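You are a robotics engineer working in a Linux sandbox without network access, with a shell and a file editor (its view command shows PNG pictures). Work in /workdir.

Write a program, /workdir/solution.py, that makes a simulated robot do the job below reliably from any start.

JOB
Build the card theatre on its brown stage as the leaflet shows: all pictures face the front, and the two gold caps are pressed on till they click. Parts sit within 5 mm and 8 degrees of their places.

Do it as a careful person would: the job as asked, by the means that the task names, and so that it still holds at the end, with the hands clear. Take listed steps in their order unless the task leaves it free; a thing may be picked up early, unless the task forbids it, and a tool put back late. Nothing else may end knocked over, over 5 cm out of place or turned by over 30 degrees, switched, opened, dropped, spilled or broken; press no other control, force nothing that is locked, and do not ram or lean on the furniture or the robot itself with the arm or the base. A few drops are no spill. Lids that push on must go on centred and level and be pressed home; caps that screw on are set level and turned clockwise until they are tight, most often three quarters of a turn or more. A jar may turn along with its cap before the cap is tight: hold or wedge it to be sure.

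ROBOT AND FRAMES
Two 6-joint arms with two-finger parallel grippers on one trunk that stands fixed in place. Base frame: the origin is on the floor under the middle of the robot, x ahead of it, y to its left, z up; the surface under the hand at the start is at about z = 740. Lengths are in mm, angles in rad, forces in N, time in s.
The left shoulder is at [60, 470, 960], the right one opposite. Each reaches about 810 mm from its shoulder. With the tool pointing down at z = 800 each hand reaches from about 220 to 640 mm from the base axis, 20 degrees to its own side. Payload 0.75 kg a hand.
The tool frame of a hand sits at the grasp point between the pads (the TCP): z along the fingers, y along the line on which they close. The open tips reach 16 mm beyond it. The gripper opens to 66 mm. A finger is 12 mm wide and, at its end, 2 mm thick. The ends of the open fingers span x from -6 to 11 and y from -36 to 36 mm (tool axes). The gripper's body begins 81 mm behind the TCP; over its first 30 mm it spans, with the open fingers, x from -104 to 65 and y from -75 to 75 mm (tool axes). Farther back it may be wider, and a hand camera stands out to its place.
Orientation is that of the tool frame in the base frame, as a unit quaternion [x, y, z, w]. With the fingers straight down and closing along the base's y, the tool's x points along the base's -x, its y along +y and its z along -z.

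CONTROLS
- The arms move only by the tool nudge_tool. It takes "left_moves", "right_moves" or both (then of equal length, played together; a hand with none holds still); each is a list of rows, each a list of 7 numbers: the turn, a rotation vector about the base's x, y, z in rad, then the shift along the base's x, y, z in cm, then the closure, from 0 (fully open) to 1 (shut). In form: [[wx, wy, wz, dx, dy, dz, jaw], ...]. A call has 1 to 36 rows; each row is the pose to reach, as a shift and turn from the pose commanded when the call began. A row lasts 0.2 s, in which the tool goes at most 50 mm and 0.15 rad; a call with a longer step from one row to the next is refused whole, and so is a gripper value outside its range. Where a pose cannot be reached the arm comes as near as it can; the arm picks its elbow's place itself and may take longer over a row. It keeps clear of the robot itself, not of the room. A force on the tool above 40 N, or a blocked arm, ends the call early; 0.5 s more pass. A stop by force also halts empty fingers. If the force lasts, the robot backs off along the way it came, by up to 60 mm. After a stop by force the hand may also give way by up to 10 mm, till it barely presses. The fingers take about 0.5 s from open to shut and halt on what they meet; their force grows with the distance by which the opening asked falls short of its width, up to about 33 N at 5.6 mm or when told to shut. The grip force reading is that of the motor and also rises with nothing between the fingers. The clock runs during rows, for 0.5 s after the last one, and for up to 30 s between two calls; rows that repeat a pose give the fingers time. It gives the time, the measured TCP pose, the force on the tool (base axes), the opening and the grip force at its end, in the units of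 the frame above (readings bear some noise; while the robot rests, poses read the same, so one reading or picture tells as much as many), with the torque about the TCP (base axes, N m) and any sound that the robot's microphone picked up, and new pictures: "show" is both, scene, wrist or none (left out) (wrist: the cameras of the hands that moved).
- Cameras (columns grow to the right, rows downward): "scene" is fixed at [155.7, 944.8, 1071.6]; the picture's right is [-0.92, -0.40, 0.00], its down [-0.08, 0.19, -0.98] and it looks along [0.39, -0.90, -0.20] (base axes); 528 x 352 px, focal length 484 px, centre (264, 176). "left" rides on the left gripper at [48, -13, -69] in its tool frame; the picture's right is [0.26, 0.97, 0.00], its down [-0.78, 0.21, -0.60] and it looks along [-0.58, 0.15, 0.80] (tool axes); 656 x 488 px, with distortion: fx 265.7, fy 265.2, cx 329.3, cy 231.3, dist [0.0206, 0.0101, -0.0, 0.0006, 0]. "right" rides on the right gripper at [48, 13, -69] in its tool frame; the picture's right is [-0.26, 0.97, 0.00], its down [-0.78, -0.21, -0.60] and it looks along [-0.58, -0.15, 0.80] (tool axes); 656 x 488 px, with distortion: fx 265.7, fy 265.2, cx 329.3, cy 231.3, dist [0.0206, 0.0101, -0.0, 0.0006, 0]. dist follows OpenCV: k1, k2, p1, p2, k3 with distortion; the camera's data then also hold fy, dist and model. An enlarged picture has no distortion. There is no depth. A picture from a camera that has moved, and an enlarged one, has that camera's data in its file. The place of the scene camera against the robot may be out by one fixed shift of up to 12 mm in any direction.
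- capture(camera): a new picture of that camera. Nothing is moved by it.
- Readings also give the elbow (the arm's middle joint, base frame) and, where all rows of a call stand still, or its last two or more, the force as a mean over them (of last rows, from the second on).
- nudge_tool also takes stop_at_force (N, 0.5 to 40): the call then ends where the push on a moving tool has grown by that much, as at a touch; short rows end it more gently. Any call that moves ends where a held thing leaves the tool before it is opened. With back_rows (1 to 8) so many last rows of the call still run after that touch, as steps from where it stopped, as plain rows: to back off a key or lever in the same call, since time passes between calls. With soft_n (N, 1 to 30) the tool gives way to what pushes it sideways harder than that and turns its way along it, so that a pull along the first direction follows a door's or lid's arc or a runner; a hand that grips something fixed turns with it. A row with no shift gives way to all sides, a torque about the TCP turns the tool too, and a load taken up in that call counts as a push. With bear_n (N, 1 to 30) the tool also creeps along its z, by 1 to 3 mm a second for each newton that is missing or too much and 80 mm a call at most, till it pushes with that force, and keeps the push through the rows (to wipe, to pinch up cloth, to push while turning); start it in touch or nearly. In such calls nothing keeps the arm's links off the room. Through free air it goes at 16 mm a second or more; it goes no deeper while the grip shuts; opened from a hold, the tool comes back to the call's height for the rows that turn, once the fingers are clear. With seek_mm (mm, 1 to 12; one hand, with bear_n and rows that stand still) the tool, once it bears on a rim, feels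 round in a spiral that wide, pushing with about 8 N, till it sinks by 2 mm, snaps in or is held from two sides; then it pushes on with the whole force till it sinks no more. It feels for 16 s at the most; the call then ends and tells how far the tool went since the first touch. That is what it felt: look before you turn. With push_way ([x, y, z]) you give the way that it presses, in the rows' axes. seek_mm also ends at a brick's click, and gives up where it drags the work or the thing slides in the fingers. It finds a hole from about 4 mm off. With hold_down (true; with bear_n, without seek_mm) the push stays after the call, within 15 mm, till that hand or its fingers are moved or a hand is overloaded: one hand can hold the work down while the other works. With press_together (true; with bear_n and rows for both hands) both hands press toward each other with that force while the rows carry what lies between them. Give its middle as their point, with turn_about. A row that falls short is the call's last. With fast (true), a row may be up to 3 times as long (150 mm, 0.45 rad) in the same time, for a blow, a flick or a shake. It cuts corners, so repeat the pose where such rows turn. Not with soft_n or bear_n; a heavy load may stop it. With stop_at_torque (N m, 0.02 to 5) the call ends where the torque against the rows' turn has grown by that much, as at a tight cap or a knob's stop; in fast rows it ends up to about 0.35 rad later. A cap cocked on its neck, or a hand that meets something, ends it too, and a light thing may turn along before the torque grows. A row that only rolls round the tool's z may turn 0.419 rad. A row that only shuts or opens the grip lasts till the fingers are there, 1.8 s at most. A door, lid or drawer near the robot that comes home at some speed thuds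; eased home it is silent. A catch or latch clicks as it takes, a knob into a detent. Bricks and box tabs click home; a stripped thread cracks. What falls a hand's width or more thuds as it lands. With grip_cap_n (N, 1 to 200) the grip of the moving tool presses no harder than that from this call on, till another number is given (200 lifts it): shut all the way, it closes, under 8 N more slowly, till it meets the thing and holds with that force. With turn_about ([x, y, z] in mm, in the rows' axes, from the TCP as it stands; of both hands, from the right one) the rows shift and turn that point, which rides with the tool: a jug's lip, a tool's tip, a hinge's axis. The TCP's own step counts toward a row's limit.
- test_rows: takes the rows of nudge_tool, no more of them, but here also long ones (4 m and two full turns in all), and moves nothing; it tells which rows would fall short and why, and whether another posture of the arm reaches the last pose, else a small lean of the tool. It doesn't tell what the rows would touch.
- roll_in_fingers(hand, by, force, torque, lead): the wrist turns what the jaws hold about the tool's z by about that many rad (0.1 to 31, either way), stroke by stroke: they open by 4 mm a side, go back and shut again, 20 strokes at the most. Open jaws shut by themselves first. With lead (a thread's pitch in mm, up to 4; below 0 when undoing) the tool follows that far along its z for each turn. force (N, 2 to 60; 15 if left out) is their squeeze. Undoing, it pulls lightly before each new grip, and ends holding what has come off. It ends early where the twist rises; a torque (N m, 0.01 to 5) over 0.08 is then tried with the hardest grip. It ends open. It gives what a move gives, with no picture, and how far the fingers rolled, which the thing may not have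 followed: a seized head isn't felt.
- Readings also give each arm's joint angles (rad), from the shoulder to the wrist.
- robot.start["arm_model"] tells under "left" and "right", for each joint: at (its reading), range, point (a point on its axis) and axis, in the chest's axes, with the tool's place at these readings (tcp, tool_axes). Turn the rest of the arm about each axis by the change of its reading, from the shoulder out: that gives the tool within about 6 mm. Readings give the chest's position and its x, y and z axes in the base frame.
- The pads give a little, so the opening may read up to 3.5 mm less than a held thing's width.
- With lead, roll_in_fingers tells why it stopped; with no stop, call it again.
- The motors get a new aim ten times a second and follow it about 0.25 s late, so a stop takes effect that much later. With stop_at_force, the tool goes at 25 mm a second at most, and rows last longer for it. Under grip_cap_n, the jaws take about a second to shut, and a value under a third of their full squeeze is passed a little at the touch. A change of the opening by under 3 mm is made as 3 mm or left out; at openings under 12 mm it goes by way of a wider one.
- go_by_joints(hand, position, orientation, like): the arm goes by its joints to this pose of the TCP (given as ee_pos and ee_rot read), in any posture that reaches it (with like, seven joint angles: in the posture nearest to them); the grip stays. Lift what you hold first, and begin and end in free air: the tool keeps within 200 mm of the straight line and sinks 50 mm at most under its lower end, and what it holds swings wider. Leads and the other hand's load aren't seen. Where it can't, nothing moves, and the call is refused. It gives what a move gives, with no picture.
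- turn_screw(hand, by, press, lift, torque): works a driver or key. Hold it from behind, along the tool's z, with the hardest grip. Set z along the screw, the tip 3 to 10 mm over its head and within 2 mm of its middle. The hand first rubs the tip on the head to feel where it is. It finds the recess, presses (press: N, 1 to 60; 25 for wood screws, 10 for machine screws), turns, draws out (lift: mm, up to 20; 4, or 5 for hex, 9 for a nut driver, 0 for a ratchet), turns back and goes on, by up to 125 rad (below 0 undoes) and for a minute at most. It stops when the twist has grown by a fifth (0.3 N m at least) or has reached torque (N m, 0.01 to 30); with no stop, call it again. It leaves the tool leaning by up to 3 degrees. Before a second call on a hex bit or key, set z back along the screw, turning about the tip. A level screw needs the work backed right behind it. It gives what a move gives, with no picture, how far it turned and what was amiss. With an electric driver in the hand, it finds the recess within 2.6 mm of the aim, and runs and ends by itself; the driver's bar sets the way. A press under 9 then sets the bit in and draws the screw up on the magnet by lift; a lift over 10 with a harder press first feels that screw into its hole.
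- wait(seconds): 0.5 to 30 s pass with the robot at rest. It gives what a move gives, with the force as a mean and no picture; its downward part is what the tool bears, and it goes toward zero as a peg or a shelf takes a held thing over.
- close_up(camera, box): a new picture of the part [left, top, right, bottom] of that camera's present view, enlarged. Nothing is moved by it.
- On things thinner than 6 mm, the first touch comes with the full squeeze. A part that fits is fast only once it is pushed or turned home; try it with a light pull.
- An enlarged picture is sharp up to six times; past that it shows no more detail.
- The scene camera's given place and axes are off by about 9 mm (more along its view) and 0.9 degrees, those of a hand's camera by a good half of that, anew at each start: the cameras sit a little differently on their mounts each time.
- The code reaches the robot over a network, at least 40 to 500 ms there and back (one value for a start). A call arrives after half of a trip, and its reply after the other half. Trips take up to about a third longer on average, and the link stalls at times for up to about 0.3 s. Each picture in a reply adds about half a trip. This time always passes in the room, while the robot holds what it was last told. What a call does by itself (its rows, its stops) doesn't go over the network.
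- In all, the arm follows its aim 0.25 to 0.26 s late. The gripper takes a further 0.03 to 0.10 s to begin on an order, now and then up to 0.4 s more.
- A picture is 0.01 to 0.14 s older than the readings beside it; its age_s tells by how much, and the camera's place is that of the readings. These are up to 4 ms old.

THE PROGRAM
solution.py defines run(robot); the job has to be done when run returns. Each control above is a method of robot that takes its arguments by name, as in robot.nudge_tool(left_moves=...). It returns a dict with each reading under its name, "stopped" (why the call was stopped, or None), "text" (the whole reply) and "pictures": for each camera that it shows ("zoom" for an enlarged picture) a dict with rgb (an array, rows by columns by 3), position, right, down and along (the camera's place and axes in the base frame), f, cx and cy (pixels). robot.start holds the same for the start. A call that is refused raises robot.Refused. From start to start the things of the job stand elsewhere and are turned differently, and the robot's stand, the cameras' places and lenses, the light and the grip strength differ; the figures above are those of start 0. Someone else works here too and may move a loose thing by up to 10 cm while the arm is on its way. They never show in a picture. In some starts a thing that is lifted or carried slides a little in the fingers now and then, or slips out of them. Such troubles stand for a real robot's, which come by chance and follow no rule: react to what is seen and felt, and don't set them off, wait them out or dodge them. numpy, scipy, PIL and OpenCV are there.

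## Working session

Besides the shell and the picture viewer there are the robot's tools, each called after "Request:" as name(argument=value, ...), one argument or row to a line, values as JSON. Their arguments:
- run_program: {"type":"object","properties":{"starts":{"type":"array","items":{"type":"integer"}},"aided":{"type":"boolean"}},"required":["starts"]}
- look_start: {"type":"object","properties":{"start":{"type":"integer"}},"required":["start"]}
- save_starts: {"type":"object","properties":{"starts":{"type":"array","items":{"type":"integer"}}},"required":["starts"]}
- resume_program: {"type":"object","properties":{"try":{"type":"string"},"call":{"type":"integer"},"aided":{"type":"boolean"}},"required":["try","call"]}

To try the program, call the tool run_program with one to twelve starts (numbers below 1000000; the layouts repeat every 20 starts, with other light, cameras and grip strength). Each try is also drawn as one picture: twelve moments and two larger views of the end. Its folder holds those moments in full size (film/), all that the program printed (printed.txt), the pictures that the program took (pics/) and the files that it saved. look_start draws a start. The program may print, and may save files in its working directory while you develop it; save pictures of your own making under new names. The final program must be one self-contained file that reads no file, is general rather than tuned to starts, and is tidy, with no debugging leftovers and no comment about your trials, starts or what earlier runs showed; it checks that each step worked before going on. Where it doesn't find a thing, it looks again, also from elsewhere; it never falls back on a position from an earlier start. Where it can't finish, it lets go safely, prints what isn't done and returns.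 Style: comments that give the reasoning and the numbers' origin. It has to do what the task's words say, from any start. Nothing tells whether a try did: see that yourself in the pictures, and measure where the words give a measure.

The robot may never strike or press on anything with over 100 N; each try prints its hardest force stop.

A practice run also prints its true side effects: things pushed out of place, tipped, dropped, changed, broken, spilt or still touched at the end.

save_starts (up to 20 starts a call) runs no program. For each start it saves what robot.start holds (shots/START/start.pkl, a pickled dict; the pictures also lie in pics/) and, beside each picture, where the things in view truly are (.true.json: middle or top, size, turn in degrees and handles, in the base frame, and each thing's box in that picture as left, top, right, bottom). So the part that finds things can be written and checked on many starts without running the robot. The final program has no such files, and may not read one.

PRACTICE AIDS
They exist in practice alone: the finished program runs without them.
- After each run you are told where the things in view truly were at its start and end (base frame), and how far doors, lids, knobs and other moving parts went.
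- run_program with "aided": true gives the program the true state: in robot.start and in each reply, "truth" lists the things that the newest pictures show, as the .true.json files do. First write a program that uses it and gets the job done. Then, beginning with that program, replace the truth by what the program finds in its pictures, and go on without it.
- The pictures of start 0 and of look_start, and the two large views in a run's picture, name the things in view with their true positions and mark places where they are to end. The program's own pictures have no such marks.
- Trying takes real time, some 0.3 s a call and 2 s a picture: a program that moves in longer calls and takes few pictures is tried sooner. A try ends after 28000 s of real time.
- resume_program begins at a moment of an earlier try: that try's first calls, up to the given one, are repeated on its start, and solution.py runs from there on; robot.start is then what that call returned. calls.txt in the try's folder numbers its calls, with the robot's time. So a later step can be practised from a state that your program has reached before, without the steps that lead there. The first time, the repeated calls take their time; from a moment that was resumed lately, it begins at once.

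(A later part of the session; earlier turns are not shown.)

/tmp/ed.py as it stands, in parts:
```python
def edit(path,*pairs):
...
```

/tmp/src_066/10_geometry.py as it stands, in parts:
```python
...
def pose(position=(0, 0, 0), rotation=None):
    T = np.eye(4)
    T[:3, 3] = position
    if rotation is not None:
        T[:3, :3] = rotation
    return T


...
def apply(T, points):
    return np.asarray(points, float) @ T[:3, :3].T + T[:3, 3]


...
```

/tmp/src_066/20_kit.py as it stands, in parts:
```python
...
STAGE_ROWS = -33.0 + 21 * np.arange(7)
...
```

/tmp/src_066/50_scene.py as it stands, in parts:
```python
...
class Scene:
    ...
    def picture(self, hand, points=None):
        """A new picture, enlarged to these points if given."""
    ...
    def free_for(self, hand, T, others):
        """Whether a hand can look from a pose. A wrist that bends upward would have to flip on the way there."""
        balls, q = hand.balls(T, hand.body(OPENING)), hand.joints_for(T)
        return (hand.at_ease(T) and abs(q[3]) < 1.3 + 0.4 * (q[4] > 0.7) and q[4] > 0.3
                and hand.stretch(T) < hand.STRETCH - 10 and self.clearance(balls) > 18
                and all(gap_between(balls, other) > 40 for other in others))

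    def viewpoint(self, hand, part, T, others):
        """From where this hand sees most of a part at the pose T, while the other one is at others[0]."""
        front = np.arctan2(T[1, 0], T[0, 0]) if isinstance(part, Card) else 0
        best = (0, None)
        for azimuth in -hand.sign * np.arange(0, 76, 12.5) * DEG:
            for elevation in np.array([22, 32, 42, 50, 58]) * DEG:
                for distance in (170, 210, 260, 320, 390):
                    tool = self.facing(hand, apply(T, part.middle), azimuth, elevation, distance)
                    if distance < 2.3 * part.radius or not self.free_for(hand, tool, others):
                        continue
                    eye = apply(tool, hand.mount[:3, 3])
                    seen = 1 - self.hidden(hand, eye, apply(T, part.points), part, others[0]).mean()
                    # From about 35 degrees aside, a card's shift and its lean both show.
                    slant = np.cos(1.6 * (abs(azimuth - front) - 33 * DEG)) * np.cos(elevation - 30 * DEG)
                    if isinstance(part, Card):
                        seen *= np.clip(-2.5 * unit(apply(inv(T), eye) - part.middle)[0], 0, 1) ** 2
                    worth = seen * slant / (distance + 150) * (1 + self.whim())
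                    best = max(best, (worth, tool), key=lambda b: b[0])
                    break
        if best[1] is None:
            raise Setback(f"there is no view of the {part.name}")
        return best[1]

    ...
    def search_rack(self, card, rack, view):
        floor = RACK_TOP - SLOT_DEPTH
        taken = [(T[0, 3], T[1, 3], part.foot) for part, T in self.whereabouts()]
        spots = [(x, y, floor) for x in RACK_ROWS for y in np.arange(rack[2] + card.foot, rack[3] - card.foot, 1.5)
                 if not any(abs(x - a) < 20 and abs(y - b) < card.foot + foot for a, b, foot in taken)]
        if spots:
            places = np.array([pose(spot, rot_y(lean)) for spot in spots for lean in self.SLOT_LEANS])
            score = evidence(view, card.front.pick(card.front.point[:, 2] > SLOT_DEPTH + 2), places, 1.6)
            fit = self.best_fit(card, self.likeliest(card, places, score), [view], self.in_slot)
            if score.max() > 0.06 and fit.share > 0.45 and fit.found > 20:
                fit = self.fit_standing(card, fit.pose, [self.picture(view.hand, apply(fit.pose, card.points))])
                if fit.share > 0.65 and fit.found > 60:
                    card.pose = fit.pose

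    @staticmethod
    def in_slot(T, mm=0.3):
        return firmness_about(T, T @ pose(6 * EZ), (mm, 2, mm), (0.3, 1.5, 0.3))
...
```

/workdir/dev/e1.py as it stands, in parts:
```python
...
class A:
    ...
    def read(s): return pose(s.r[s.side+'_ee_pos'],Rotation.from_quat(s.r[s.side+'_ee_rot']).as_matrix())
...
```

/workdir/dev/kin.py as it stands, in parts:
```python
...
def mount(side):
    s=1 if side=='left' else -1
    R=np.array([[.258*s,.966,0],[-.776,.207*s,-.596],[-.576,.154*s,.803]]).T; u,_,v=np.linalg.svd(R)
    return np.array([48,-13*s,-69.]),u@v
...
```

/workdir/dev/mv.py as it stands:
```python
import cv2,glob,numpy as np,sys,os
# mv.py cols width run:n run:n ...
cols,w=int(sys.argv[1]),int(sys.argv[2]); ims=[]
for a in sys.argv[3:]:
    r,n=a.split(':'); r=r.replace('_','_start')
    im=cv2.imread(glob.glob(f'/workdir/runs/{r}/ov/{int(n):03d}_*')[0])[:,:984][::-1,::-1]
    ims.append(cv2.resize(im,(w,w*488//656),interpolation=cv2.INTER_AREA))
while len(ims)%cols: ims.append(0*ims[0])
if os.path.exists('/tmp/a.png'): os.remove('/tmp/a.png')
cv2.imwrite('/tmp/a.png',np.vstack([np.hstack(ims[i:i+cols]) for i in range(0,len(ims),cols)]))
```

View /tmp/a.png

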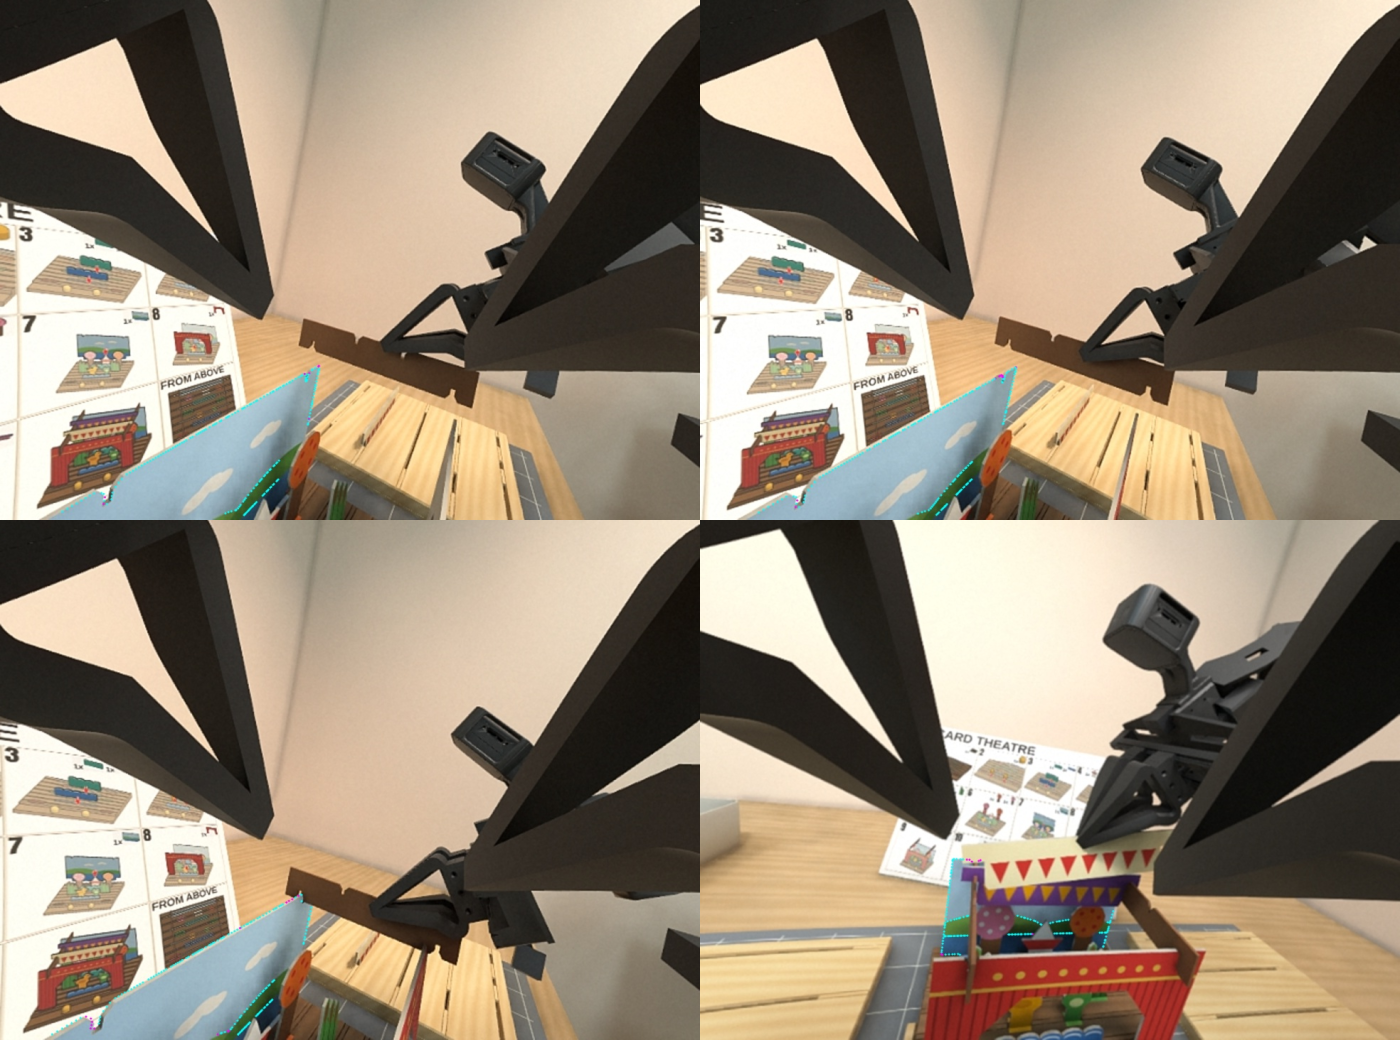

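```bash
cd /workdir && grep -n "def checkpoint" -A22 dev/dbg.py; grep -n "RACK_ROWS\|STAGE_ROWS\|RACK_TOP" src/20_kit.py; for r in 064_start104 064_start80 064_start76 066_start103 066_start75 066_start119 066_start121 066_start130 066_start112; do dev/seg.sh $r 'cream' '==|held|\^|stand cream' 120 | head -5; done
```

```text
87:def checkpoint(job,name):
88-    r=job.robot; job.robot=None
89-    for h in job.hands: h.robot=None
90-    def ser(x):
91-        return {k:v for k,v in x.__dict__.items() if k not in ('robot','other','calibration','load','view','hands','parts','reply')}
92-    pickle.dump(dict(call=_CALLS[0],cal=job.calibration.__dict__,hands=[ser(h) for h in job.hands],loads=[h.load and h.load.name for h in job.hands],
93-        views=[{k:v for k,v in h.view.__dict__.items() if k not in ('hand','rgb','blind')} for h in job.hands],job={k:v for k,v in ser(job).items() if isinstance(v,(bool,int,float,np.ndarray))},
94-        parts=[(p.pose,p.built,p.sway) for p in job.parts]),open(f'ck_{_CALLS[0]:04d}_{name.replace(" ","_")}.pkl','wb'))
95-    job.robot=r
96-    for h in job.hands: h.robot=r
97-def restore(robot,path):
98-    d=pickle.load(open(path,'rb')); now=robot.start
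99-    class R0: start=pickle.load(open('/workdir/shots/0/start.pkl','rb'))
100-    job=Job(R0); job.robot=robot; job.__dict__.update(d['job']); job.calibration.__dict__.update(d['cal']); _CALLS[0]=d['call']
101-    for p,x in zip(job.parts,d['parts']): p.pose,p.built,p.sway=x
102-    for p in job.parts: p.goal=job.stage@p.on_stage
103-    for h,x,v,l in zip(job.hands,d['hands'],d['views'],d['loads']):
104-        h.__dict__.update(x); h.robot=robot; h.view=View.__new__(View); h.view.__dict__.update(v); h.load=next((p for p in job.parts if p.name==l),None)
105-    if now is not None: job.hands[0].rest_a_moment()
106-    return job
107-def snap(job,hand,part,tag):
108-    v=job.picture(hand.other,np.r_[apply(part.goal,part.points),apply(part.above_goal(5,.4),part.points)])
109-    os.makedirs('ov',exist_ok=True); _N[0]+=1
10:STAGE_TOP, APRON_TOP, RACK_TOP = 18.8, 10.0, 18.0
11:STAGE_ROWS = -33.0 + 21 * np.arange(7)
13:RACK_ROWS = -110.0 + 55 * np.arange(5)
17:RACKS = [(-124, 124, 157, 387, RACK_TOP), (-124, 124, -387, -157, RACK_TOP)]
65:        x, y0, y1, z = STAGE_ROWS[row], y - length / 2, y + length / 2, STAGE_TOP
72:    for row, x in enumerate(STAGE_ROWS):
89:        for x in RACK_ROWS:
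101:            if not any(abs(x - STAGE_ROWS[r]) < 8 and abs(y - m) < n / 2 + 2 for r, m, n, _ in MARKS):
107:                points.append((STAGE_ROWS[row] + s * np.mean(STRIPE), middle + y, STAGE_TOP))
== cream bunting r t24 (-23,27) a0 L22 > l t56 (20,25) a0 L1 c713 t1117 real1201
 stand cream bunting #131 270 0.84 [1. 0.6 0.6 0.3 0.2 -0.1]
 ^ [-3.7 -23. 34.7] g1.1 s587 [2 2 -10]
 ^ [-3.7 -22.5 38.9] g1.1 s585 [21 6 -6]
 held #132 589 0.93 chg [2.4 1.3 1.5 -0.3 9.9 0.4] off [-205.3 -37.1 -15.5 -206.8 -34.6 12.2] rot [-10.2 0.6 -0.6] c734 
== cream bunting r t56 (-36,29) a0 L9 c773 t1219 real1306
 stand cream bunting #136 337 0.95 [1.7 1.8 1. 0.2 -1. -0.1]
 ^ [-4.6 -35.4 32.1] g1.4 s552 [15 5 -11]
 ^ [-5.2 -34.5 37.3] g1.4 s551 [6 2 -8]
 held #139 453 0.95 chg [1.7 0.4 0.9 -0.8 10. 0.5] off [11.1 -2.4 36.8 4.4 -0.2 62.3] rot [-9.6 -15.5 -1.2] c795 t1266 g
== cream bunting r t48 (-18,27) a0 L0 c643 t884 real1061
 stand cream bunting #125 194 0.65 [2.1 1.9 -2.4 0.1 0.1 0.3]
 ^ [-4.4 -18.1 38.7] g1.4 s555 [10 1 -6]
 held #128 364 0.79 chg [12.7 0.6 -15.9 0.4 0.1 0.4] off [5.4 -20.5 56.2 3.6 -20.5 56.3] rot [-0. -4.4 -0.7] c664 t924 g
 held #130 446 0.76 chg [0.7 0.1 -0.2 -0.1 1.4 0.4] off [-0.3 1.2 13.1 -0.7 1.2 15.6] rot [-0.9 -1.1 -0.2] c670 t931 gap
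== cream bunting r t32 (-3,23) a0 L22 > l t56 (16,22) a0 L3 c720 t1050 real1565
 stand cream bunting #127 312 0.95 [-1.5 -0.3 0.2 0. 7.4 -0.2]
 ^ [0.3 -4. 32.4] g1.5 s585 [2 0 -3]
 held #128 554 0.96 chg [-1.2 -0. -0.3 -0.9 -0.2 -0.2] off [-204.3 -32.2 5.7 -201.5 -32.2 5.2] rot [0.2 0.5 1. ] c747 t1
 held #132 448 0.93 chg [2.6 0.3 1.6 0.5 3.8 -0.7] off [6.4 1.3 51.6 8. 1.6 42.2] rot [3.5 -8.3 0.4] c761 t1132 gap 1.5 
== cream bunting r t56 (-21,26) a0 L3 c750 t1134 real1735
 stand cream bunting #133 232 0.79 [1.1 2.9 -2.8 0.4 3.6 0.5]
 ^ [-2.8 -20.7 35.3] g1.8 s564 [12 0 -7]
 ^ [-2. -20.5 39.4] g1.8 s563 [6 2 -5]
 held #136 525 0.97 chg [0.7 0.5 -3.4 -0.3 -0. 0.3] off [-0.7 -2.6 53.2 -0.6 -2.6 52.9] rot [0.3 -8.8 0. ] c770 t1182 ga
== cream bunting r t0 (0,21) a0 L0 c667 t900 real1357
 stand cream bunting #120 261 0.98 [-2.1 -0.4 -0.8 0.1 6. -0.1]
 ^ [0.9 0.4 35.4] g1.6 s393 [-2 -2 -5]
 held #123 412 0.95 chg [0.7 0.9 -0. -0.3 0.1 0.2] off [4.4 -0.8 45.5 3.1 -0.8 46.6] rot [-0.4 0.6 -0.5] c686 t937 gap 1
 held #124 543 0.97 chg [-0.5 -0. -0.2 -0.1 -0.2 -0.2] off [0.7 -1.5 6. 0.6 -1.5 6.1] rot [-0. -0.1 -0. ] c691 t942 gap 
== cream bunting r t0 (0,21) a0 L0 c666 t1134 real1614
 stand cream bunting #118 253 0.97 [-1.8 -0.4 -0.6 0.1 4.2 -0.1]
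 ^ [1. -1.3 34.7] g1.7 s442 [0 0 -6]
 held #121 524 0.97 chg [0.9 0.8 -0.3 -0.5 0.1 0.2] off [-8.7 -0.3 45.2 -9.4 -0.3 44.9] rot [0.1 0.5 -0.2] c684 t1177 ga
 held #122 594 0.97 chg [-0.4 0.1 0.1 -0.2 -0.1 -0.1] off [-0.9 -0.1 5.9 -0.2 -0.1 6.8] rot [-0.3 0.3 0.3] c689 t1182 ga
== cream bunting r t56 (-10,26) a0 L0 c705 t1096 real1625
 stand cream bunting #124 350 0.93 [-1.3 -1.3 -0.8 -0.1 2.2 -0.4]
 ^ [-1.6 -10. 38.6] g1.6 s518 [9 2 -6]
 held #127 407 0.88 chg [-0.1 0.4 0.3 0.3 -0.1 0.5] off [-4.6 -0.4 53.3 -6.8 -0.4 52.3] rot [0.3 -6. -0.8] c724 t1138 ga
 held #128 504 0.97 chg [-0.3 0.1 -0.1 -0.4 -0.1 0.4] off [-0.6 -2.1 8.4 -0.9 -2.1 7.9] rot [0.2 -1.2 -0.1] c730 t1144 g
== cream bunting r t32 (-3,23) a0 L22 > l t56 (16,22) a0 L7 c892 t1229 real2029
 stand cream bunting #166 279 0.85 [-1.6 -0.3 0.1 -0. 6.9 -0.3]
 ^ [0. -2.6 33.4] g1.6 s590 [16 4 -6]
 ^ [2.8 -2.6 43.2] g1.6 s590 [18 4 -3]
 held #167 571 0.94 chg [-1.1 0.5 -0.1 -0.1 -0.3 0.7] off [-211.9 -31.5 3. -211.7 -31.5 2.2] rot [0.3 0.5 0.1] c915 t127
```

```bash
cd /workdir && cat > /tmp/c.py <<'EOF'
import pickle,glob,numpy as np
from scipy.spatial.transform import Rotation as R
np.set_printoptions(precision=1,suppress=True,linewidth=200)
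for f in sorted(glob.glob('runs/06[46]_start*/ck_*_cream_bunting.pkl')):
    d=pickle.load(open(f,'rb')); T=d['parts'][16][0]
    g=glob.glob(f.rsplit('/',1)[0]+'/ck_*purple*')[0]; P=pickle.load(open(g,'rb'))['parts'][15][0]
    print(f.split('/')[1],T[:3,3],np.degrees(R.from_matrix(T[:3,:3]).as_rotvec()),'  purple',P[:3,3],np.degrees(R.from_matrix(P[:3,:3]).as_rotvec()))
EOF
python3 /tmp/c.py; python3 dev/mv.py 2 700 066_126:126 064_76:125 066_142:130 064_80:136
```

```text
064_start104 [  55.2 -272.4    3.7] [-0.2 -6.   0.2]   purple [ 55.7 271.4   5.5] [0.3 0.7 0. ]
064_start122 [  55.9 -271.3    5.2] [-0.4 -1.6  0.4]   purple [ 54.4 273.2   3.7] [ 0.4 -0.8 -0.1]
064_start76 [  55.9 -235.3    4.9] [ 0.  -3.5  0. ]   purple [ 55.5 271.7   5.1] [0.3 0.1 0. ]
064_start80 [  55.2 -273.2    3.7] [-0.1 -5.6  0.2]   purple [ 55.7 271.4   5.5] [ 0.3  1.2 -0. ]
064_start91 [  56.1 -271.     5.2] [-0.  -3.3  0.1]   purple [ 54.7 271.6   3.9] [ 0.2 -1.  -0. ]
064_start95 [  56.  -270.6    5. ] [ 0.  -3.5  0.1]   purple [ 55.5 271.8   5.3] [0.4 0.5 0. ]
066_start103 [  55.2 -271.6    3.8] [-0.  -4.7  0.2]   purple [ 55.6 271.7   5.4] [0.3 0.5 0.1]
066_start112 [  55.4 -271.7    4. ] [-0.  -5.1  0.2]   purple [ 55.5 271.8   5.4] [0.3 0.7 0.1]
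066_start119 [  56.1 -271.3    4.9] [-0.1 -4.5  0.1]   purple [ 55.2 272.7   4.6] [0.4 0.4 0. ]
066_start121 [  55.9 -271.     5.1] [-0.  -2.7  0.1]   purple [ 54.7 273.8   4.2] [ 0.4 -0.1 -0. ]
066_start126 [  56.5 -272.1    4.6] [-0.1 -6.4 -0. ]   purple [ 55.7 271.9   5.6] [0.3 0.6 0.1]
066_start130 [  55.8 -271.5    4.8] [ 0.  -3.2  0.1]   purple [ 55.4 271.6   4.9] [ 0.3  0.5 -0. ]
066_start142 [  56.3 -270.9    5.5] [-0.  -2.9  0.1]   purple [ 54.6 272.4   4.1] [ 0.4 -0.5 -0.1]
066_start75 [  56.  -271.4    5.1] [-0.1 -3.9  0.1]   purple [ 55.3 271.6   5.1] [0.3 0.8 0.1]
```

View /tmp/a.png

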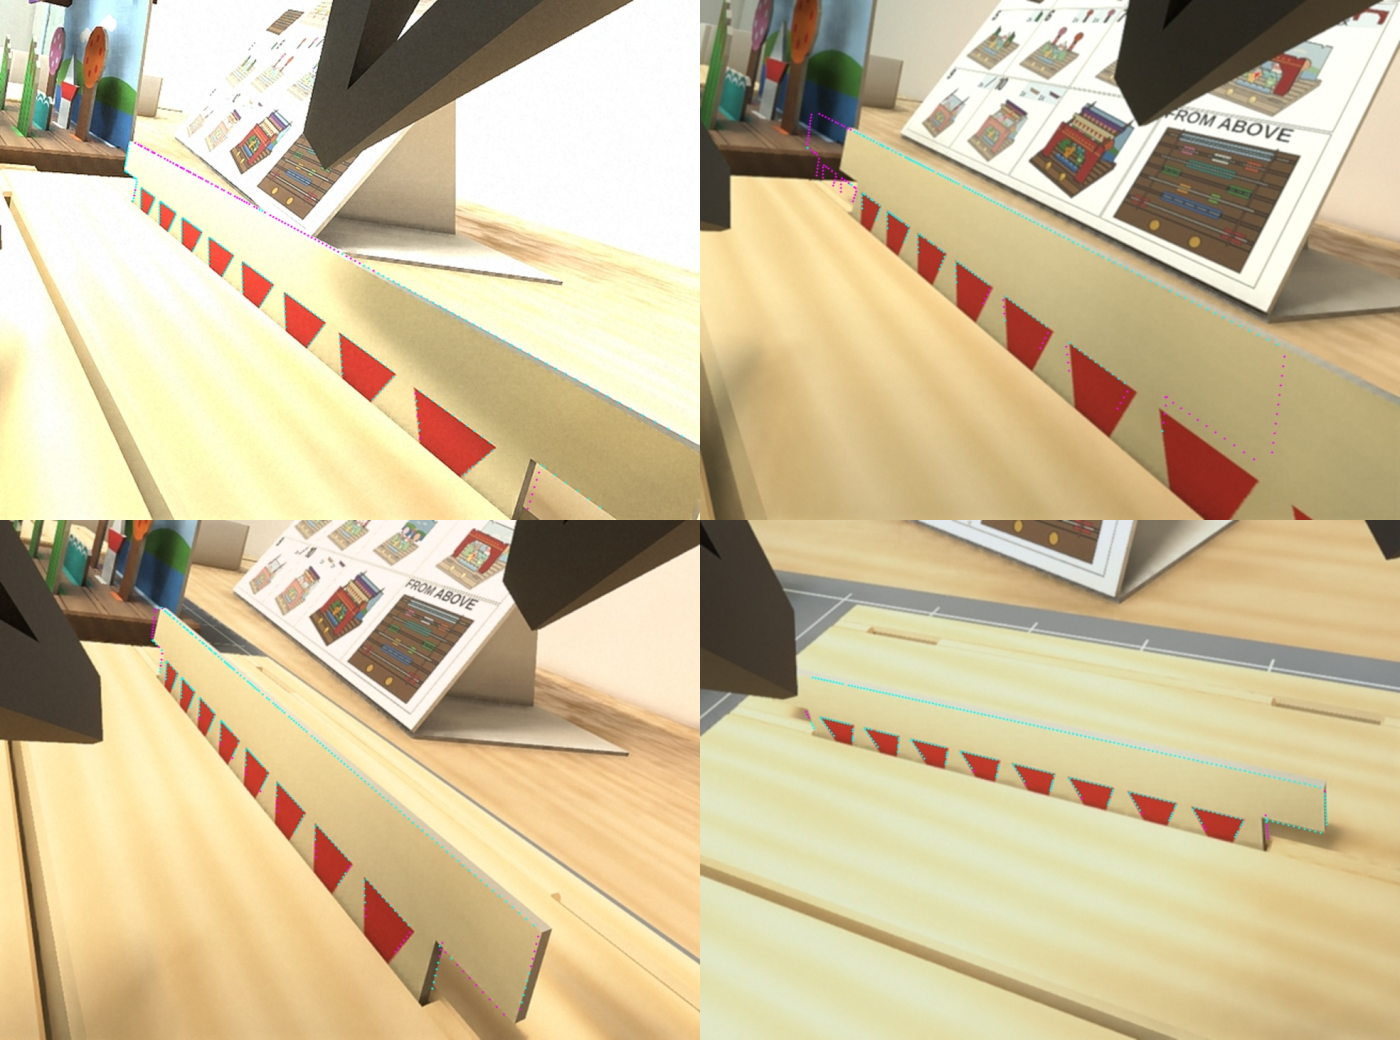

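```bash
cd /workdir && python3 - <<'EOF'
exec(open('/workdir/dev/ed.py').read())
edit('src/50_scene.py',
("""                    if distance < 2.3 * part.radius or not self.free_for(hand, tool, others):
                        continue
                    eye = apply(tool, hand.mount[:3, 3])
""","""                    eye = apply(tool, hand.mount[:3, 3])
                    # The roof is fitted to the walls as they lean, so the arch has to show its picture too.
                    over_arch = isinstance(part, RoofCard) and eye[0] > STAGE_ROWS[0] - 35
                    if over_arch or distance < 2.3 * part.radius or not self.free_for(hand, tool, others):
                        continue
"""),
("""                    card.pose = fit.pose

    @staticmethod
    def in_slot""","""                    # A low card's lean can't be told, as its cut edge may pass for a part of its picture.
                    upright = pose(apply(fit.pose, card.middle) - card.middle)
                    card.pose = fit.pose if card.middle[2] > 20 else upright

    @staticmethod
    def in_slot"""))
EOF
cat src/10_geometry.py src/20_kit.py
```

```text
import contextlib
import copy
import functools
import heapq

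import cv2
import numpy as np
from scipy import ndimage
from scipy.spatial.distance import cdist
from scipy.spatial.transform import Rotation

DEG = np.pi / 180
EX, EY, EZ = np.eye(3)


# ----------------------------------------------------------------------------------------------
# Rigid motions: 4 x 4 matrices, lengths in mm
# ----------------------------------------------------------------------------------------------

def unit(v):
    v = np.asarray(v, float)
    return v / np.maximum(np.linalg.norm(v, axis=-1, keepdims=True), 1e-12)


def rot(vector):
    return cv2.Rodrigues(np.asarray(vector, float))[0]


def rotvec(matrix):
    return Rotation.from_matrix(matrix).as_rotvec()


def pose(position=(0, 0, 0), rotation=None):
    T = np.eye(4)
    T[:3, 3] = position
    if rotation is not None:
        T[:3, :3] = rotation
    return T


def inv(T):
    return pose(-T[:3, :3].T @ T[:3, 3], T[:3, :3].T)


def apply(T, points):
    return np.asarray(points, float) @ T[:3, :3].T + T[:3, 3]


def moved(T, step):
    """T shifted by step[:3] and turned about its own origin by step[3:], both in outer axes."""
    return pose(T[:3, 3] + step[:3], rot(step[3:]) @ T[:3, :3])


def step_between(A, B):
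    """The step for which moved(A, step) is B."""
    return np.r_[B[:3, 3] - A[:3, 3], rotvec(B[:3, :3] @ A[:3, :3].T)]


def shifted(T, shift):
    return pose(T[:3, 3] + shift, T[:3, :3])


def turn_about(point, vector):
    R = rot(vector)
    return pose(point - R @ point, R)


def firmness_about(T, frame, mm, degrees):
    """The inverse covariance of a step of T that shifts along and turns about a frame's axes by about so much."""
    R, J = frame[:3, :3], np.zeros((6, 6))
    J[:3, :3], J[3:, 3:], J[:3, 3:] = R, R, np.cross(R.T, T[:3, 3] - frame[:3, 3]).T
    return np.linalg.inv(J @ np.diag(np.r_[mm, np.multiply(degrees, DEG)] ** 2) @ J.T)


# ----------------------------------------------------------------------------------------------
# The arm's kinematics. The lengths are those of robot.start["arm_model"] with all joints at zero.
# ----------------------------------------------------------------------------------------------

UPPER_ARM = np.array([59.56, 0, 300.0])
UPPER_LENGTH = np.linalg.norm(UPPER_ARM)
STRAIGHT_ELBOW = np.arctan2(UPPER_ARM[0], UPPER_ARM[2])
FOREARM = 300.0
WRIST_TO_TCP = 199.74
FINGERS_DOWN = np.diag([-1.0, 1, -1])


def rot_y(a):
    c, s = np.cos(a), np.sin(a)
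    return np.array([[c, 0, s], [0, 1, 0], [-s, 0, c]])


def rot_z(a):
    c, s = np.cos(a), np.sin(a)
    return np.array([[c, -s, 0], [s, c, 0], [0, 0, 1]])


def arm_points(shoulder, q):
    """Elbow, wrist and tool pose for six joint angles."""
    R = rot_z(q[0]) @ rot_y(q[1])
    elbow = shoulder + R @ UPPER_ARM
    R = R @ rot_y(q[2])
    wrist = elbow + FOREARM * R[:, 2]
    R = R @ rot_z(q[3]) @ rot_y(q[4]) @ rot_z(q[5])
    return elbow, wrist, pose(wrist + WRIST_TO_TCP * R[:, 2], R)


def forward(shoulder, q):
    return arm_points(shoulder, q)[2]


def inverse(shoulder, T):
    """Joint angles with the elbow up; beyond the arm's reach, those of the straight arm."""
    w = T[:3, 3] - WRIST_TO_TCP * T[:3, 2] - shoulder
    bend = np.arccos(np.clip((w @ w - UPPER_LENGTH ** 2 - FOREARM ** 2) / (2 * UPPER_LENGTH * FOREARM), -1, 1))
    upper = np.arctan2(np.hypot(w[0], w[1]), w[2]) - np.arctan2(FOREARM * np.sin(bend),
                                                                UPPER_LENGTH + FOREARM * np.cos(bend))
    waist = np.arctan2(w[1], w[0])
    M = (rot_z(waist) @ rot_y(upper + bend)).T @ T[:3, :3]
    return np.array([waist, upper - STRAIGHT_ELBOW, bend + STRAIGHT_ELBOW, np.arctan2(M[1, 2], M[0, 2]),
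                     np.arccos(np.clip(M[2, 2], -1, 1)), np.arctan2(M[2, 1], -M[2, 0])])


# ----------------------------------------------------------------------------------------------
# The kit. Its frame has the origin in the middle of the mat's top, x toward the stage's back, y to
# the left and z up. All sizes are measured in pictures against the mat's 50 mm grid.
# ----------------------------------------------------------------------------------------------

MAT, GRID, PINE, WALNUT, SHADE = (135, 145, 152), (235, 238, 235), (245, 220, 160), (160, 115, 75), (45, 30, 20)
BOARD_DEPTH, BOARD_THICKNESS = 330.0, 16.0
MAT_HEIGHT = 740 + BOARD_THICKNESS
STAGE_TOP, APRON_TOP, RACK_TOP = 18.8, 10.0, 18.0
STAGE_ROWS = -33.0 + 21 * np.arange(7)
GRID_X, GRID_Y = -0.2 + 49.62 * np.arange(-3, 4), 49.85 * np.arange(-7.5, 8)
RACK_ROWS = -110.0 + 55 * np.arange(5)
# Solid blocks as (x from, x to, y from, y to, top): stage, apron, two racks and the stage's four cleats.
STAGE = (-45, 104.4, -109.4, 109.4, STAGE_TOP)
APRON = (-75, -45, -110, 110, APRON_TOP)
RACKS = [(-124, 124, 157, 387, RACK_TOP), (-124, 124, -387, -157, RACK_TOP)]
CLEATS = [(-83, -76, -17, 17, 9), (106, 113, -17, 17, 9), (-2, 32, 111, 118, 9), (-2, 32, -118, -111, 9)]
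BLOCKS = [STAGE, APRON] + RACKS + CLEATS
PEG = (-60.0, 35.0, 18.0)
# A slot is flanked by two stripes of colour: row, middle, length, colour.
MARKS = [(0, 80, 30, (245, 80, 70)), (0, -80, 30, (245, 80, 70)), (1, 0, 100, (105, 175, 250)),
         (2, -30, 16, (200, 240, 110)), (2, 22, 20, (255, 230, 100)), (3, 58, 34, (120, 220, 90)),
         (3, -58, 34, (120, 220, 90)), (4, 0, 80, (80, 235, 215)), (5, -58, 22, (255, 165, 90)),
         (5, -8, 28, (250, 250, 250)), (5, 50, 22, (255, 180, 225)), (6, 0, 160, (220, 240, 252))]
STRIPE = (2.7, 6.5)
SEAM = 2.15


class Edges:
    """Points on edges that a camera can find.

    point, along: where the edge is and its direction; inward: toward the side that has the colour
    inner; outer: the other side's colour (NaN if it can be anything); width: 0 for a step, else the
    width of a line of the colour inner; face, hidden: normals of faces that have to look toward and away
    from the camera for the edge to appear so (0 for none).
    """
    FIELDS = ("point", "along", "inward", "inner", "outer", "width", "face", "hidden")

    def __init__(self, parts):
        for i, name in enumerate(self.FIELDS):
            setattr(self, name, np.concatenate([part[i] for part in parts]))

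    @staticmethod
    def line(a, b, inward, inner, outer=None, width=0.0, face=(0, 0, 0), hidden=(0, 0, 0), spacing=2.5, trim=0.7):
        a, b = np.asarray(a, float), np.asarray(b, float)
        length = np.linalg.norm(b - a)
        n = max(1, int((length - 2 * trim) / spacing))
        at = trim + (length - 2 * trim) * (np.arange(n) + 0.5) / n
        outer = [np.nan] * 3 if outer is None else outer
        rest = [np.tile(np.asarray(v, float), (n, 1)) for v in (unit(b - a), inward, inner, outer, face, hidden)]
        return [a + at[:, None] * unit(b - a), *rest[:4], np.full(n, width), *rest[4:]]

    def pick(self, which):
        return Edges([[getattr(self, name)[which] for name in self.FIELDS]])


def kit_edges():
    line, parts = Edges.line, []
    for x in GRID_X:
        parts.append(line((x, -385, 0), (x, 385, 0), EX, GRID, MAT, 1.0, spacing=4))
    for y in GRID_Y:
        parts.append(line((-155, y, 0), (155, y, 0), EY, GRID, MAT, 1.0))
    for row, y, length, colour in MARKS:
        x, y0, y1, z = STAGE_ROWS[row], y - length / 2, y + length / 2, STAGE_TOP
        for s in (-1, 1):
            near, far = x + s * STRIPE[0], x + s * STRIPE[1]
            parts.append(line((far, y0, z), (far, y1, z), -s * EX, colour, WALNUT))
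            parts.append(line((near, y0, z), (near, y1, z), s * EX, colour, SHADE, spacing=5))
            parts.append(line((near, y0, z), (far, y0, z), EY, colour, WALNUT, spacing=0.8, trim=1.0))
            parts.append(line((near, y1, z), (far, y1, z), -EY, colour, WALNUT, spacing=0.8, trim=1.0))
    for row, x in enumerate(STAGE_ROWS):
        ends = [-110] + sorted(y + s * (n / 2 + 3) for r, y, n, _ in MARKS if r == row for s in (-1, 1)) + [110]
        for y0, y1 in zip(ends[::2], ends[1::2]):
            for s in (-SEAM, SEAM):
                parts.append(line((x + s, y0, STAGE_TOP), (x + s, y1, STAGE_TOP), EX, SHADE, WALNUT, 0.6, spacing=6))
    for block in [STAGE, APRON] + RACKS:
        x0, x1, y0, y1, z = block
        wood = PINE if block in RACKS else WALNUT
        for a, b, out in (((x0, y0), (x0, y1), -EX), ((x1, y0), (x1, y1), EX),
                          ((x0, y0), (x1, y0), -EY), ((x0, y1), (x1, y1), EY)):
            if a[0] == b[0] == STAGE[0]:
                continue
            parts.append(line((*a, z), (*b, z), -out, wood, MAT, hidden=out))
            # A rack's front is bevelled, and the bevel is nearly as light as the top.
            brink = z - 3.4 * abs(out[0]) * (block in RACKS)
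            parts.append(line((*a, brink), (*b, brink), -out, wood, np.multiply(wood, 0.6), face=out))
    for x0, x1, y0, y1, z in RACKS:
        for x in RACK_ROWS:
            for s in (-SEAM, SEAM):
                parts.append(line((x + s, y0, z), (x + s, y1, z), EX, (190, 150, 80), PINE, 0.6, spacing=5))
    return Edges(parts)


def kit_colours():
    """Points on the kit's upper faces with their colours, for finding it roughly."""
    points, colours = [], []
    for x in np.arange(-152, 160, 16.0):
        for y in np.arange(-216, 220, 16.0):
            under = [b for b in BLOCKS if b[0] < x < b[1] and b[2] < y < b[3]]
            if not any(abs(x - STAGE_ROWS[r]) < 8 and abs(y - m) < n / 2 + 2 for r, m, n, _ in MARKS):
                points.append((x, y, under[0][4] if under else 0))
                colours.append(MAT if not under else WALNUT if under[0] in (STAGE, APRON) else PINE)
    for row, middle, length, colour in MARKS:
        for y in np.linspace(3 - length / 2, length / 2 - 3, int(length / 8) + 1):
            for s in (-1, 1):
                points.append((STAGE_ROWS[row] + s * np.mean(STRIPE), middle + y, STAGE_TOP))
                colours.append(0.7 * np.array(colour) + 0.3 * np.array(WALNUT))
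    return np.array(points), np.array(colours, float)


KIT_EDGES = kit_edges()
ON_STAGE = (np.abs(KIT_EDGES.point[:, 1]) < RACKS[0][2] - 1) & (KIT_EDGES.point[:, 2] > 1)
KIT_POINTS, KIT_COLOURS = kit_colours()

# The finger, measured from its outline at three openings: its end lies 16 mm beyond the TCP, spans x from
# -1.4 to 8.6 mm and is 1.6 mm thick; the slopes are per mm behind the end. The pads meet at their ends.
OPENING, FINGER_END = 66.0, 16.0
PINCH = np.array([3.6, 0, FINGER_END])
PAD_SLOPE = 0.0914


def finger_corner(side, gap, near, outside, back):
    """A corner of one finger's cross-section, so far back from its end, in the tool frame."""
    x = 8.57 + 0.214 * back if near else -1.4 - 0.3415 * back
    y = gap / 2 + (1.62 + 0.405 * back if outside else PAD_SLOPE * back)
    return np.array([x, side * y, FINGER_END - back])


def finger_edges(gap):
    parts, dark, light = [], (30, 30, 30), (190, 180, 160)
    for s in (-1, 1):
        middle = np.mean([finger_corner(s, gap, n, o, b) for n in (0, 1) for o in (0, 1) for b in (0, 12)], 0)
        for a, b in (((1, 1, 3), (1, 1, 38)), ((0, 0, 2), (0, 0, 38)), ((0, 0, 0), (1, 0, 0))):
            a, b = finger_corner(s, gap, *a), finger_corner(s, gap, *b)
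            inward = middle - a - unit(b - a) * ((middle - a) @ unit(b - a))
            parts.append(Edges.line(a, b, unit(inward), dark, light, spacing=1.0))
    return Edges(parts)
```

```bash
cd /workdir && cat src/30_vision.py; awk 'length>120 {print FILENAME": "FNR": "length}' src/*.py
```

```text
# ----------------------------------------------------------------------------------------------
# Pictures: fitting known shapes to edges
# ----------------------------------------------------------------------------------------------

class View:
    """One picture with its lens. `place` is the camera's pose in the kit's frame, once that is known."""

    def __init__(self, picture):
        self.rgb = picture["rgb"].astype(np.float32)
        self.f = np.array([picture["f"], picture.get("fy", picture["f"])])
        self.centre = np.array([picture["cx"], picture["cy"]]) - 0.5
        self.dist = np.array(picture.get("dist", np.zeros(5)), float)
        self.size = np.array(self.rgb.shape[1::-1])
        self.place = np.eye(4)
        self.blind = np.zeros(self.rgb.shape[:2], np.uint8)

    def project(self, points):
        """Pixels of points given in the camera's frame."""
        z = np.maximum(points[..., 2], 1e-3)
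        x, y = np.clip(points[..., 0] / z, -9, 9), np.clip(points[..., 1] / z, -9, 9)
        k1, k2, p1, p2, k3 = self.dist
        r2 = np.minimum(x * x + y * y, 3)
        g = 1 + r2 * (k1 + r2 * (k2 + r2 * k3))
        bent = np.stack([x * g + 2 * p1 * x * y + p2 * (r2 + 2 * x * x),
                         y * g + p1 * (r2 + 2 * y * y) + 2 * p2 * x * y], -1)
        return bent * self.f + self.centre

    def pixels(self, points):
        return self.project(apply(inv(self.place), points))

    def shows(self, pixels, margin=4):
        inside = ((pixels > margin) & (pixels < self.size - 1 - margin)).all(-1)
        at = np.clip(pixels, 0, self.size - 1).astype(int)
        return inside & (self.blind[at[..., 1], at[..., 0]] == 0)

    def sample(self, pixels, image=None):
        pixels = pixels.astype(np.float32)
        return cv2.remap(self.rgb if image is None else image, pixels[..., 0], pixels[..., 1], cv2.INTER_LINEAR,
                         borderMode=cv2.BORDER_REPLICATE)

    def mask_fingers(self, mount, gap):
        """Mark the hand's own fingers, from 3 mm outside their outline, as a part that shows nothing."""
        for s in (-1, 1):
            corners = [finger_corner(s, gap, n, o, b) for n in (0, 1) for o in (0, 1) for b in range(0, 77, 4)]
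            corners = np.array(corners + [(32, s * (gap / 2 + y), -48) for y in (6, 24)])
            corners[:, 1] = s * np.minimum(s * corners[:, 1], gap / 2 + 25)
            hull = cv2.convexHull(np.clip(self.project(apply(inv(mount), corners)), -5000, 5000).astype(np.int32))
            cv2.fillConvexPoly(self.blind, hull, 1)
        self.blind = cv2.dilate(self.blind, np.ones((2 * int(self.f[0] / 65) + 1,) * 2, np.uint8))


def behind_blocks(eye, points, blocks=BLOCKS):
    """Which points of the kit's frame the kit's own blocks hide from the eye."""
    hidden = np.zeros(len(points), bool)
    way = eye - points
    way[np.abs(way) < 1e-9] = 1e-9
    for x0, x1, y0, y1, top in blocks:
        a, b = (np.array([x0, y0, -1]) - points) / way, (np.array([x1, y1, top - 0.3]) - points) / way
        hidden |= np.maximum(np.minimum(a, b).max(1), 0) < np.maximum(a, b).min(1)
    return hidden


class Search:
    """The edges of one body in one view: for each point, how edge-like the picture is across it."""
    PITCH = 0.5

    def __init__(self, view, edges, to_camera, reach):
        self.view = view
        eye = inv(to_camera)[:3, 3]
        sight = unit(eye - edges.point)
        cam = apply(to_camera, edges.point)
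        at = view.project(cam)
        keep = (cam[:, 2] > 20) & view.shows(at)
        keep &= ((sight * edges.face).sum(1) >= 0.04 * np.abs(edges.face).max(1))
        keep &= ((sight * edges.hidden).sum(1) <= 0)
        edges, cam, at = edges.pick(keep), cam[keep], at[keep]
        R = to_camera[:3, :3]
        along = view.project(cam + 0.1 * edges.along @ R.T) - at
        inward = view.project(cam + 0.1 * edges.inward @ R.T) - at
        normal = unit(along)[:, ::-1] * [1, -1]
        scale = (normal * inward).sum(1) / 0.1
        normal *= -np.sign(scale)[:, None]
        # Points that crowd within 3 px tell the same; lines much under a pixel wide flicker.
        key = np.c_[at // 3, np.round(normal * 1.4)].astype(int)
        keep = np.zeros(len(at), bool)
        keep[np.unique(key, axis=0, return_index=True)[1]] = True
        keep &= (edges.width == 0) | (edges.width * np.abs(scale) > 0.55)
        self.edges, self.at, self.normal, scale = edges.pick(keep), at[keep], normal[keep], np.abs(scale[keep])
        self.count = len(self.at)
        self.offsets, self.strength = np.zeros((self.count, 3)), np.zeros((self.count, 3))
        if self.count:
            self._find_peaks(reach, self.edges.width * scale)

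    def _find_peaks(self, reach, widths):
        e, pad = self.edges, 14
        steps = np.arange(-int(reach / self.PITCH) - pad, int(reach / self.PITCH) + pad + 1) * self.PITCH
        line = self.at[:, None] + steps[None, :, None] * self.normal[:, None]
        tangent = (self.normal[:, ::-1] * [1, -1])[:, None]
        colours = sum(self.view.sample(line + k * tangent) for k in (-1, 0, 1)) / 3
        slope = ndimage.gaussian_filter1d(colours, 1.6, axis=1, order=1) * 5
        size = np.linalg.norm(slope, axis=2)
        contrast = unit(np.nan_to_num(e.outer - e.inner))[:, None]
        score = size * np.clip(2.5 * (slope * contrast).sum(2) / (size + 1e-6) - 0.75, 0, 1)
        # Against an unknown background only the hue on the inner side can be tested.
        free = np.isnan(e.outer[:, 0])
        off_hue = np.linalg.norm(unit(colours + 25) - unit(e.inner + 25)[:, None], axis=2)
        inside, outside = np.roll(off_hue, 4, 1), np.roll(off_hue, -4, 1)
        score[free] = size[free]
        trust = np.where(free[:, None], np.exp(-(inside / 0.25) ** 2) * np.clip(1 + 15 * (outside - inside), 0.1, 1), 1)
        bright = ndimage.gaussian_filter1d(-(colours * contrast).sum(2), 1.6, axis=1)
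        for lo, hi, k in ((0, 2, 4), (2, 4, 7), (4, 99, 12)):
            some = (widths > lo) & (widths <= hi)
            b = ndimage.gaussian_filter1d(bright[some], k / 5, axis=1)
            left, right = b - np.roll(b, k, 1), b - np.roll(b, -k, 1)
            score[some] = left + right
            trust[some] = np.clip(4 * np.minimum(left, right) / (np.abs(left + right) + 1e-6) - 0.6, 0, 1)
        peak = (score > np.roll(score, 1, 1)) & (score >= np.roll(score, -1, 1)) & self.view.shows(line, 1)
        peak[:, :pad] = peak[:, -pad:] = False
        merit = np.where(peak, score * trust, 0)
        best = np.argsort(-merit, axis=1)[:, :3].clip(1, len(steps) - 2)
        before, top, after = (np.take_along_axis(score, best + k, 1) for k in (-1, 0, 1))
        fine = np.clip(0.5 * (before - after) / np.minimum(before - 2 * top + after, -1e-6), -1, 1)
        self.offsets = steps[best] + self.PITCH * fine
        # Grain and wood pattern reach a contrast of about 10 grey levels.
        merit = np.maximum(np.take_along_axis(merit, best, 1) - 10, 0)
        self.strength = merit / (merit + 20) * np.sqrt(merit / (merit[:, :1] + 1e-6))

    def misfit(self, to_camera, spread):
        """For each point: the distance in px to its likeliest edge, and how far to trust that."""
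        now = ((self.view.project(apply(to_camera, self.edges.point)) - self.at) * self.normal).sum(1)
        gaps = self.offsets - now[:, None]
        weights = self.strength / (1 + (gaps / (2 * spread)) ** 2) ** 2
        best = weights.argmax(1)[:, None]
        return np.take_along_axis(gaps, best, 1)[:, 0], np.take_along_axis(weights, best, 1)[:, 0]

    def slopes(self, camera, body):
        """How each point's offset changes with a step of the body, as moved() takes it."""
        points = apply(body, self.edges.point)
        cam = apply(inv(camera), points)
        at = self.view.project(cam)
        g = np.stack([((self.view.project(cam + 0.01 * camera[k, :3]) - at) * self.normal).sum(1) / 0.01
                      for k in range(3)], 1)
        return np.c_[g, np.cross(points - body[:3, 3], g)]


class Fit:
    """A body's pose fitted to its edges in some views.

    sights: (view, the camera's pose, edges); guess and firmness: the pose expected and the inverse of its
    covariance; reaches: how far to search in each round, in px of a picture that isn't enlarged.
    """

    def __init__(self, sights, guess, firmness, reaches, start=None):
        self.pose = guess if start is None else start
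        for reach in reaches:
            searches = [(Search(view, edges, inv(camera) @ self.pose, reach * max(1, view.f[0] / 400)), camera)
                        for view, camera, edges in sights]
            searches = [(s, camera) for s, camera in searches if s.count]
            for spread in np.geomspace(reach / 2, max(reach / 8, 0.35), 5):
                self.firmness, pull = firmness.copy(), firmness @ step_between(self.pose, guess)
                for s, camera in searches:
                    px = spread * max(1, s.view.f[0] / 500)
                    gap, weight = s.misfit(inv(camera) @ self.pose, px)
                    # Neighbouring points share their errors, so four of them count as one.
                    J, weight = s.slopes(camera, self.pose), weight / (4 * px ** 2)
                    self.firmness += J.T @ (J * weight[:, None])
                    pull += J.T @ (weight * gap)
                self.pose = moved(self.pose, np.linalg.solve(self.firmness, pull))
        self.searches, self.expected, self.found = searches, 0, 0
        for s, camera in searches:
            px = max(1, s.view.f[0] / 500)
            gap, weight = s.misfit(inv(camera) @ self.pose, px)
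            s.hit = (np.abs(gap) < 0.9 * px) & (weight > 0.1)
            self.expected += s.count
            self.found += int(s.hit.sum())
        self.share = self.found / max(self.expected, 1)

    def worth(self):
        return self.found * self.share ** 2


def colour_features(rgb):
    log = np.log(rgb + 20)
    return np.stack([log[..., 0] - log[..., 1], log[..., 1] - log[..., 2], 0.3 * log.mean(-1)], -1).astype(np.float32)


def likeness(view, features, kits):
    """How well the kit's colours match the picture, for each of many poses of it in the camera's frame."""
    wanted, out = colour_features(KIT_COLOURS), []
    for some in np.array_split(kits, len(kits) // 500 + 1):
        cam = np.einsum("nij,pj->npi", some[:, :3, :3], KIT_POINTS, optimize=True) + some[:, None, :3, 3]
        at = view.project(cam)
        seen = (view.shows(at, 0) & (cam[..., 2] > 20))[..., None]
        count = seen.sum(1, keepdims=True) + 1e-6
        a, b = view.sample(at, features) * seen, wanted * seen
        a, b = (a - a.sum(1, keepdims=True) / count) * seen, (b - b.sum(1, keepdims=True) / count) * seen
        match = (a * b).sum((1, 2)) / np.sqrt((a * a).sum((1, 2)) * (b * b).sum((1, 2)) + 1e-6)
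        out.append(match * (count.ravel() / len(KIT_POINTS)) ** 0.3)
    return np.concatenate(out)


def match_colours(view, kit, rng):
    """Improve a rough pose of the kit in the camera's frame by random search."""
    spread = np.array([20, 20, 8, 0.06, 0.06, 0.06])
    mean, root = np.zeros(6), np.diag(spread)
    px_per_mm = view.f[0] / np.linalg.norm(kit[:3, 3])
    for blur in (9, 9, 6, 6, 4, 4, 3, 3, 2, 2, 1.5, 1.5, 1.5, 1.5):
        features = colour_features(cv2.GaussianBlur(view.rgb, (0, 0), blur * px_per_mm))
        steps = mean + rng.standard_normal((400, 6)) @ root.T
        score = likeness(view, features, np.array([kit @ moved(np.eye(4), s) for s in steps]))
        best = steps[np.argsort(0.002 * ((steps / spread) ** 2).sum(1) - score)[:40]]
        root = np.linalg.cholesky((best - mean).T @ (best - mean) / len(best) + np.diag(spread * 0.02) ** 2)
        mean = best.mean(0)
    return kit @ moved(np.eye(4), mean)


def find_mount(picture, gap, mount):
    """The camera's true pose in the tool's frame, from the outline of the black fingers in its picture."""
    view, edges = View(picture), finger_edges(gap)
    # A finger's lit faces have up to 0.4 of the table's brightness, the mat has 0.6: this leaves the outline alone.
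    light = view.rgb.max(2, keepdims=True)
    view.rgb = np.repeat(200 * np.clip(light / np.percentile(light, 75), 0.35, 0.6), 3, axis=2).astype(np.float32)
    shifts = np.mgrid[-18:19:1.5, -18:19:1.5, -18:19:3].reshape(3, -1).T
    poses = np.array([shifted(inv(mount), shift) for shift in shifts])
    firmness = np.diag(1 / np.array([6, 6, 6, 0.5 * DEG, 0.5 * DEG, 0.5 * DEG]) ** 2)
    fit = Fit([(view, np.eye(4), edges)], inv(mount), firmness, (8, 4), poses[evidence(view, edges, poses, 1.2).argmax()])
    fit = Fit([(View(picture), np.eye(4), edges)], inv(mount), firmness, (3, 2), fit.pose)
    return inv(fit.pose), fit.share


def evidence(view, edges, poses, blur):
    """For each of many poses of a body: how much of its edges the picture shows within about `blur` mm."""
    edges = edges.pick(slice(None, None, len(edges.point) // 120 + 1))
    reach = np.median(np.linalg.norm(poses[:, :3, 3] - view.place[:3, 3], axis=1))
    image = cv2.GaussianBlur(view.rgb, (0, 0), max(0.4 * blur * view.f[0] / reach, 0.5))
    scores = []
    for to_camera in np.array_split(inv(view.place) @ poses, len(poses) // 3000 + 1):
        at = [view.project((edges.point + s * edges.inward) @ to_camera[:, :3, :3].transpose(0, 2, 1)
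                           + to_camera[:, None, :3, 3]) for s in (blur, -blur)]
        inner, outer = (view.sample(a, image) for a in at)
        seen = view.shows(at[0])
        hue = np.exp(-(np.linalg.norm(unit(inner + 25) - unit(edges.inner + 25), axis=2) / 0.16) ** 2)
        way = (unit(outer - inner) * unit(np.nan_to_num(edges.outer - edges.inner))).sum(2)
        way = np.where(np.isnan(edges.outer[:, 0]), 1, np.clip(2 * way - 0.5, 0, 1))
        score = hue * way * np.tanh(np.linalg.norm(outer - inner, axis=2) / 45) ** 2
        scores.append((score * seen).sum(1) / np.maximum(seen.sum(1), 0.7 * len(edges.point)))
    return np.concatenate(scores)
src/30_vision.py: 227: 122
src/50_scene.py: 66: 123
src/50_scene.py: 269: 123
src/50_scene.py: 307: 123
src/50_scene.py: 393: 121
src/60_job.py: 302: 122
src/60_job.py: 376: 122
```

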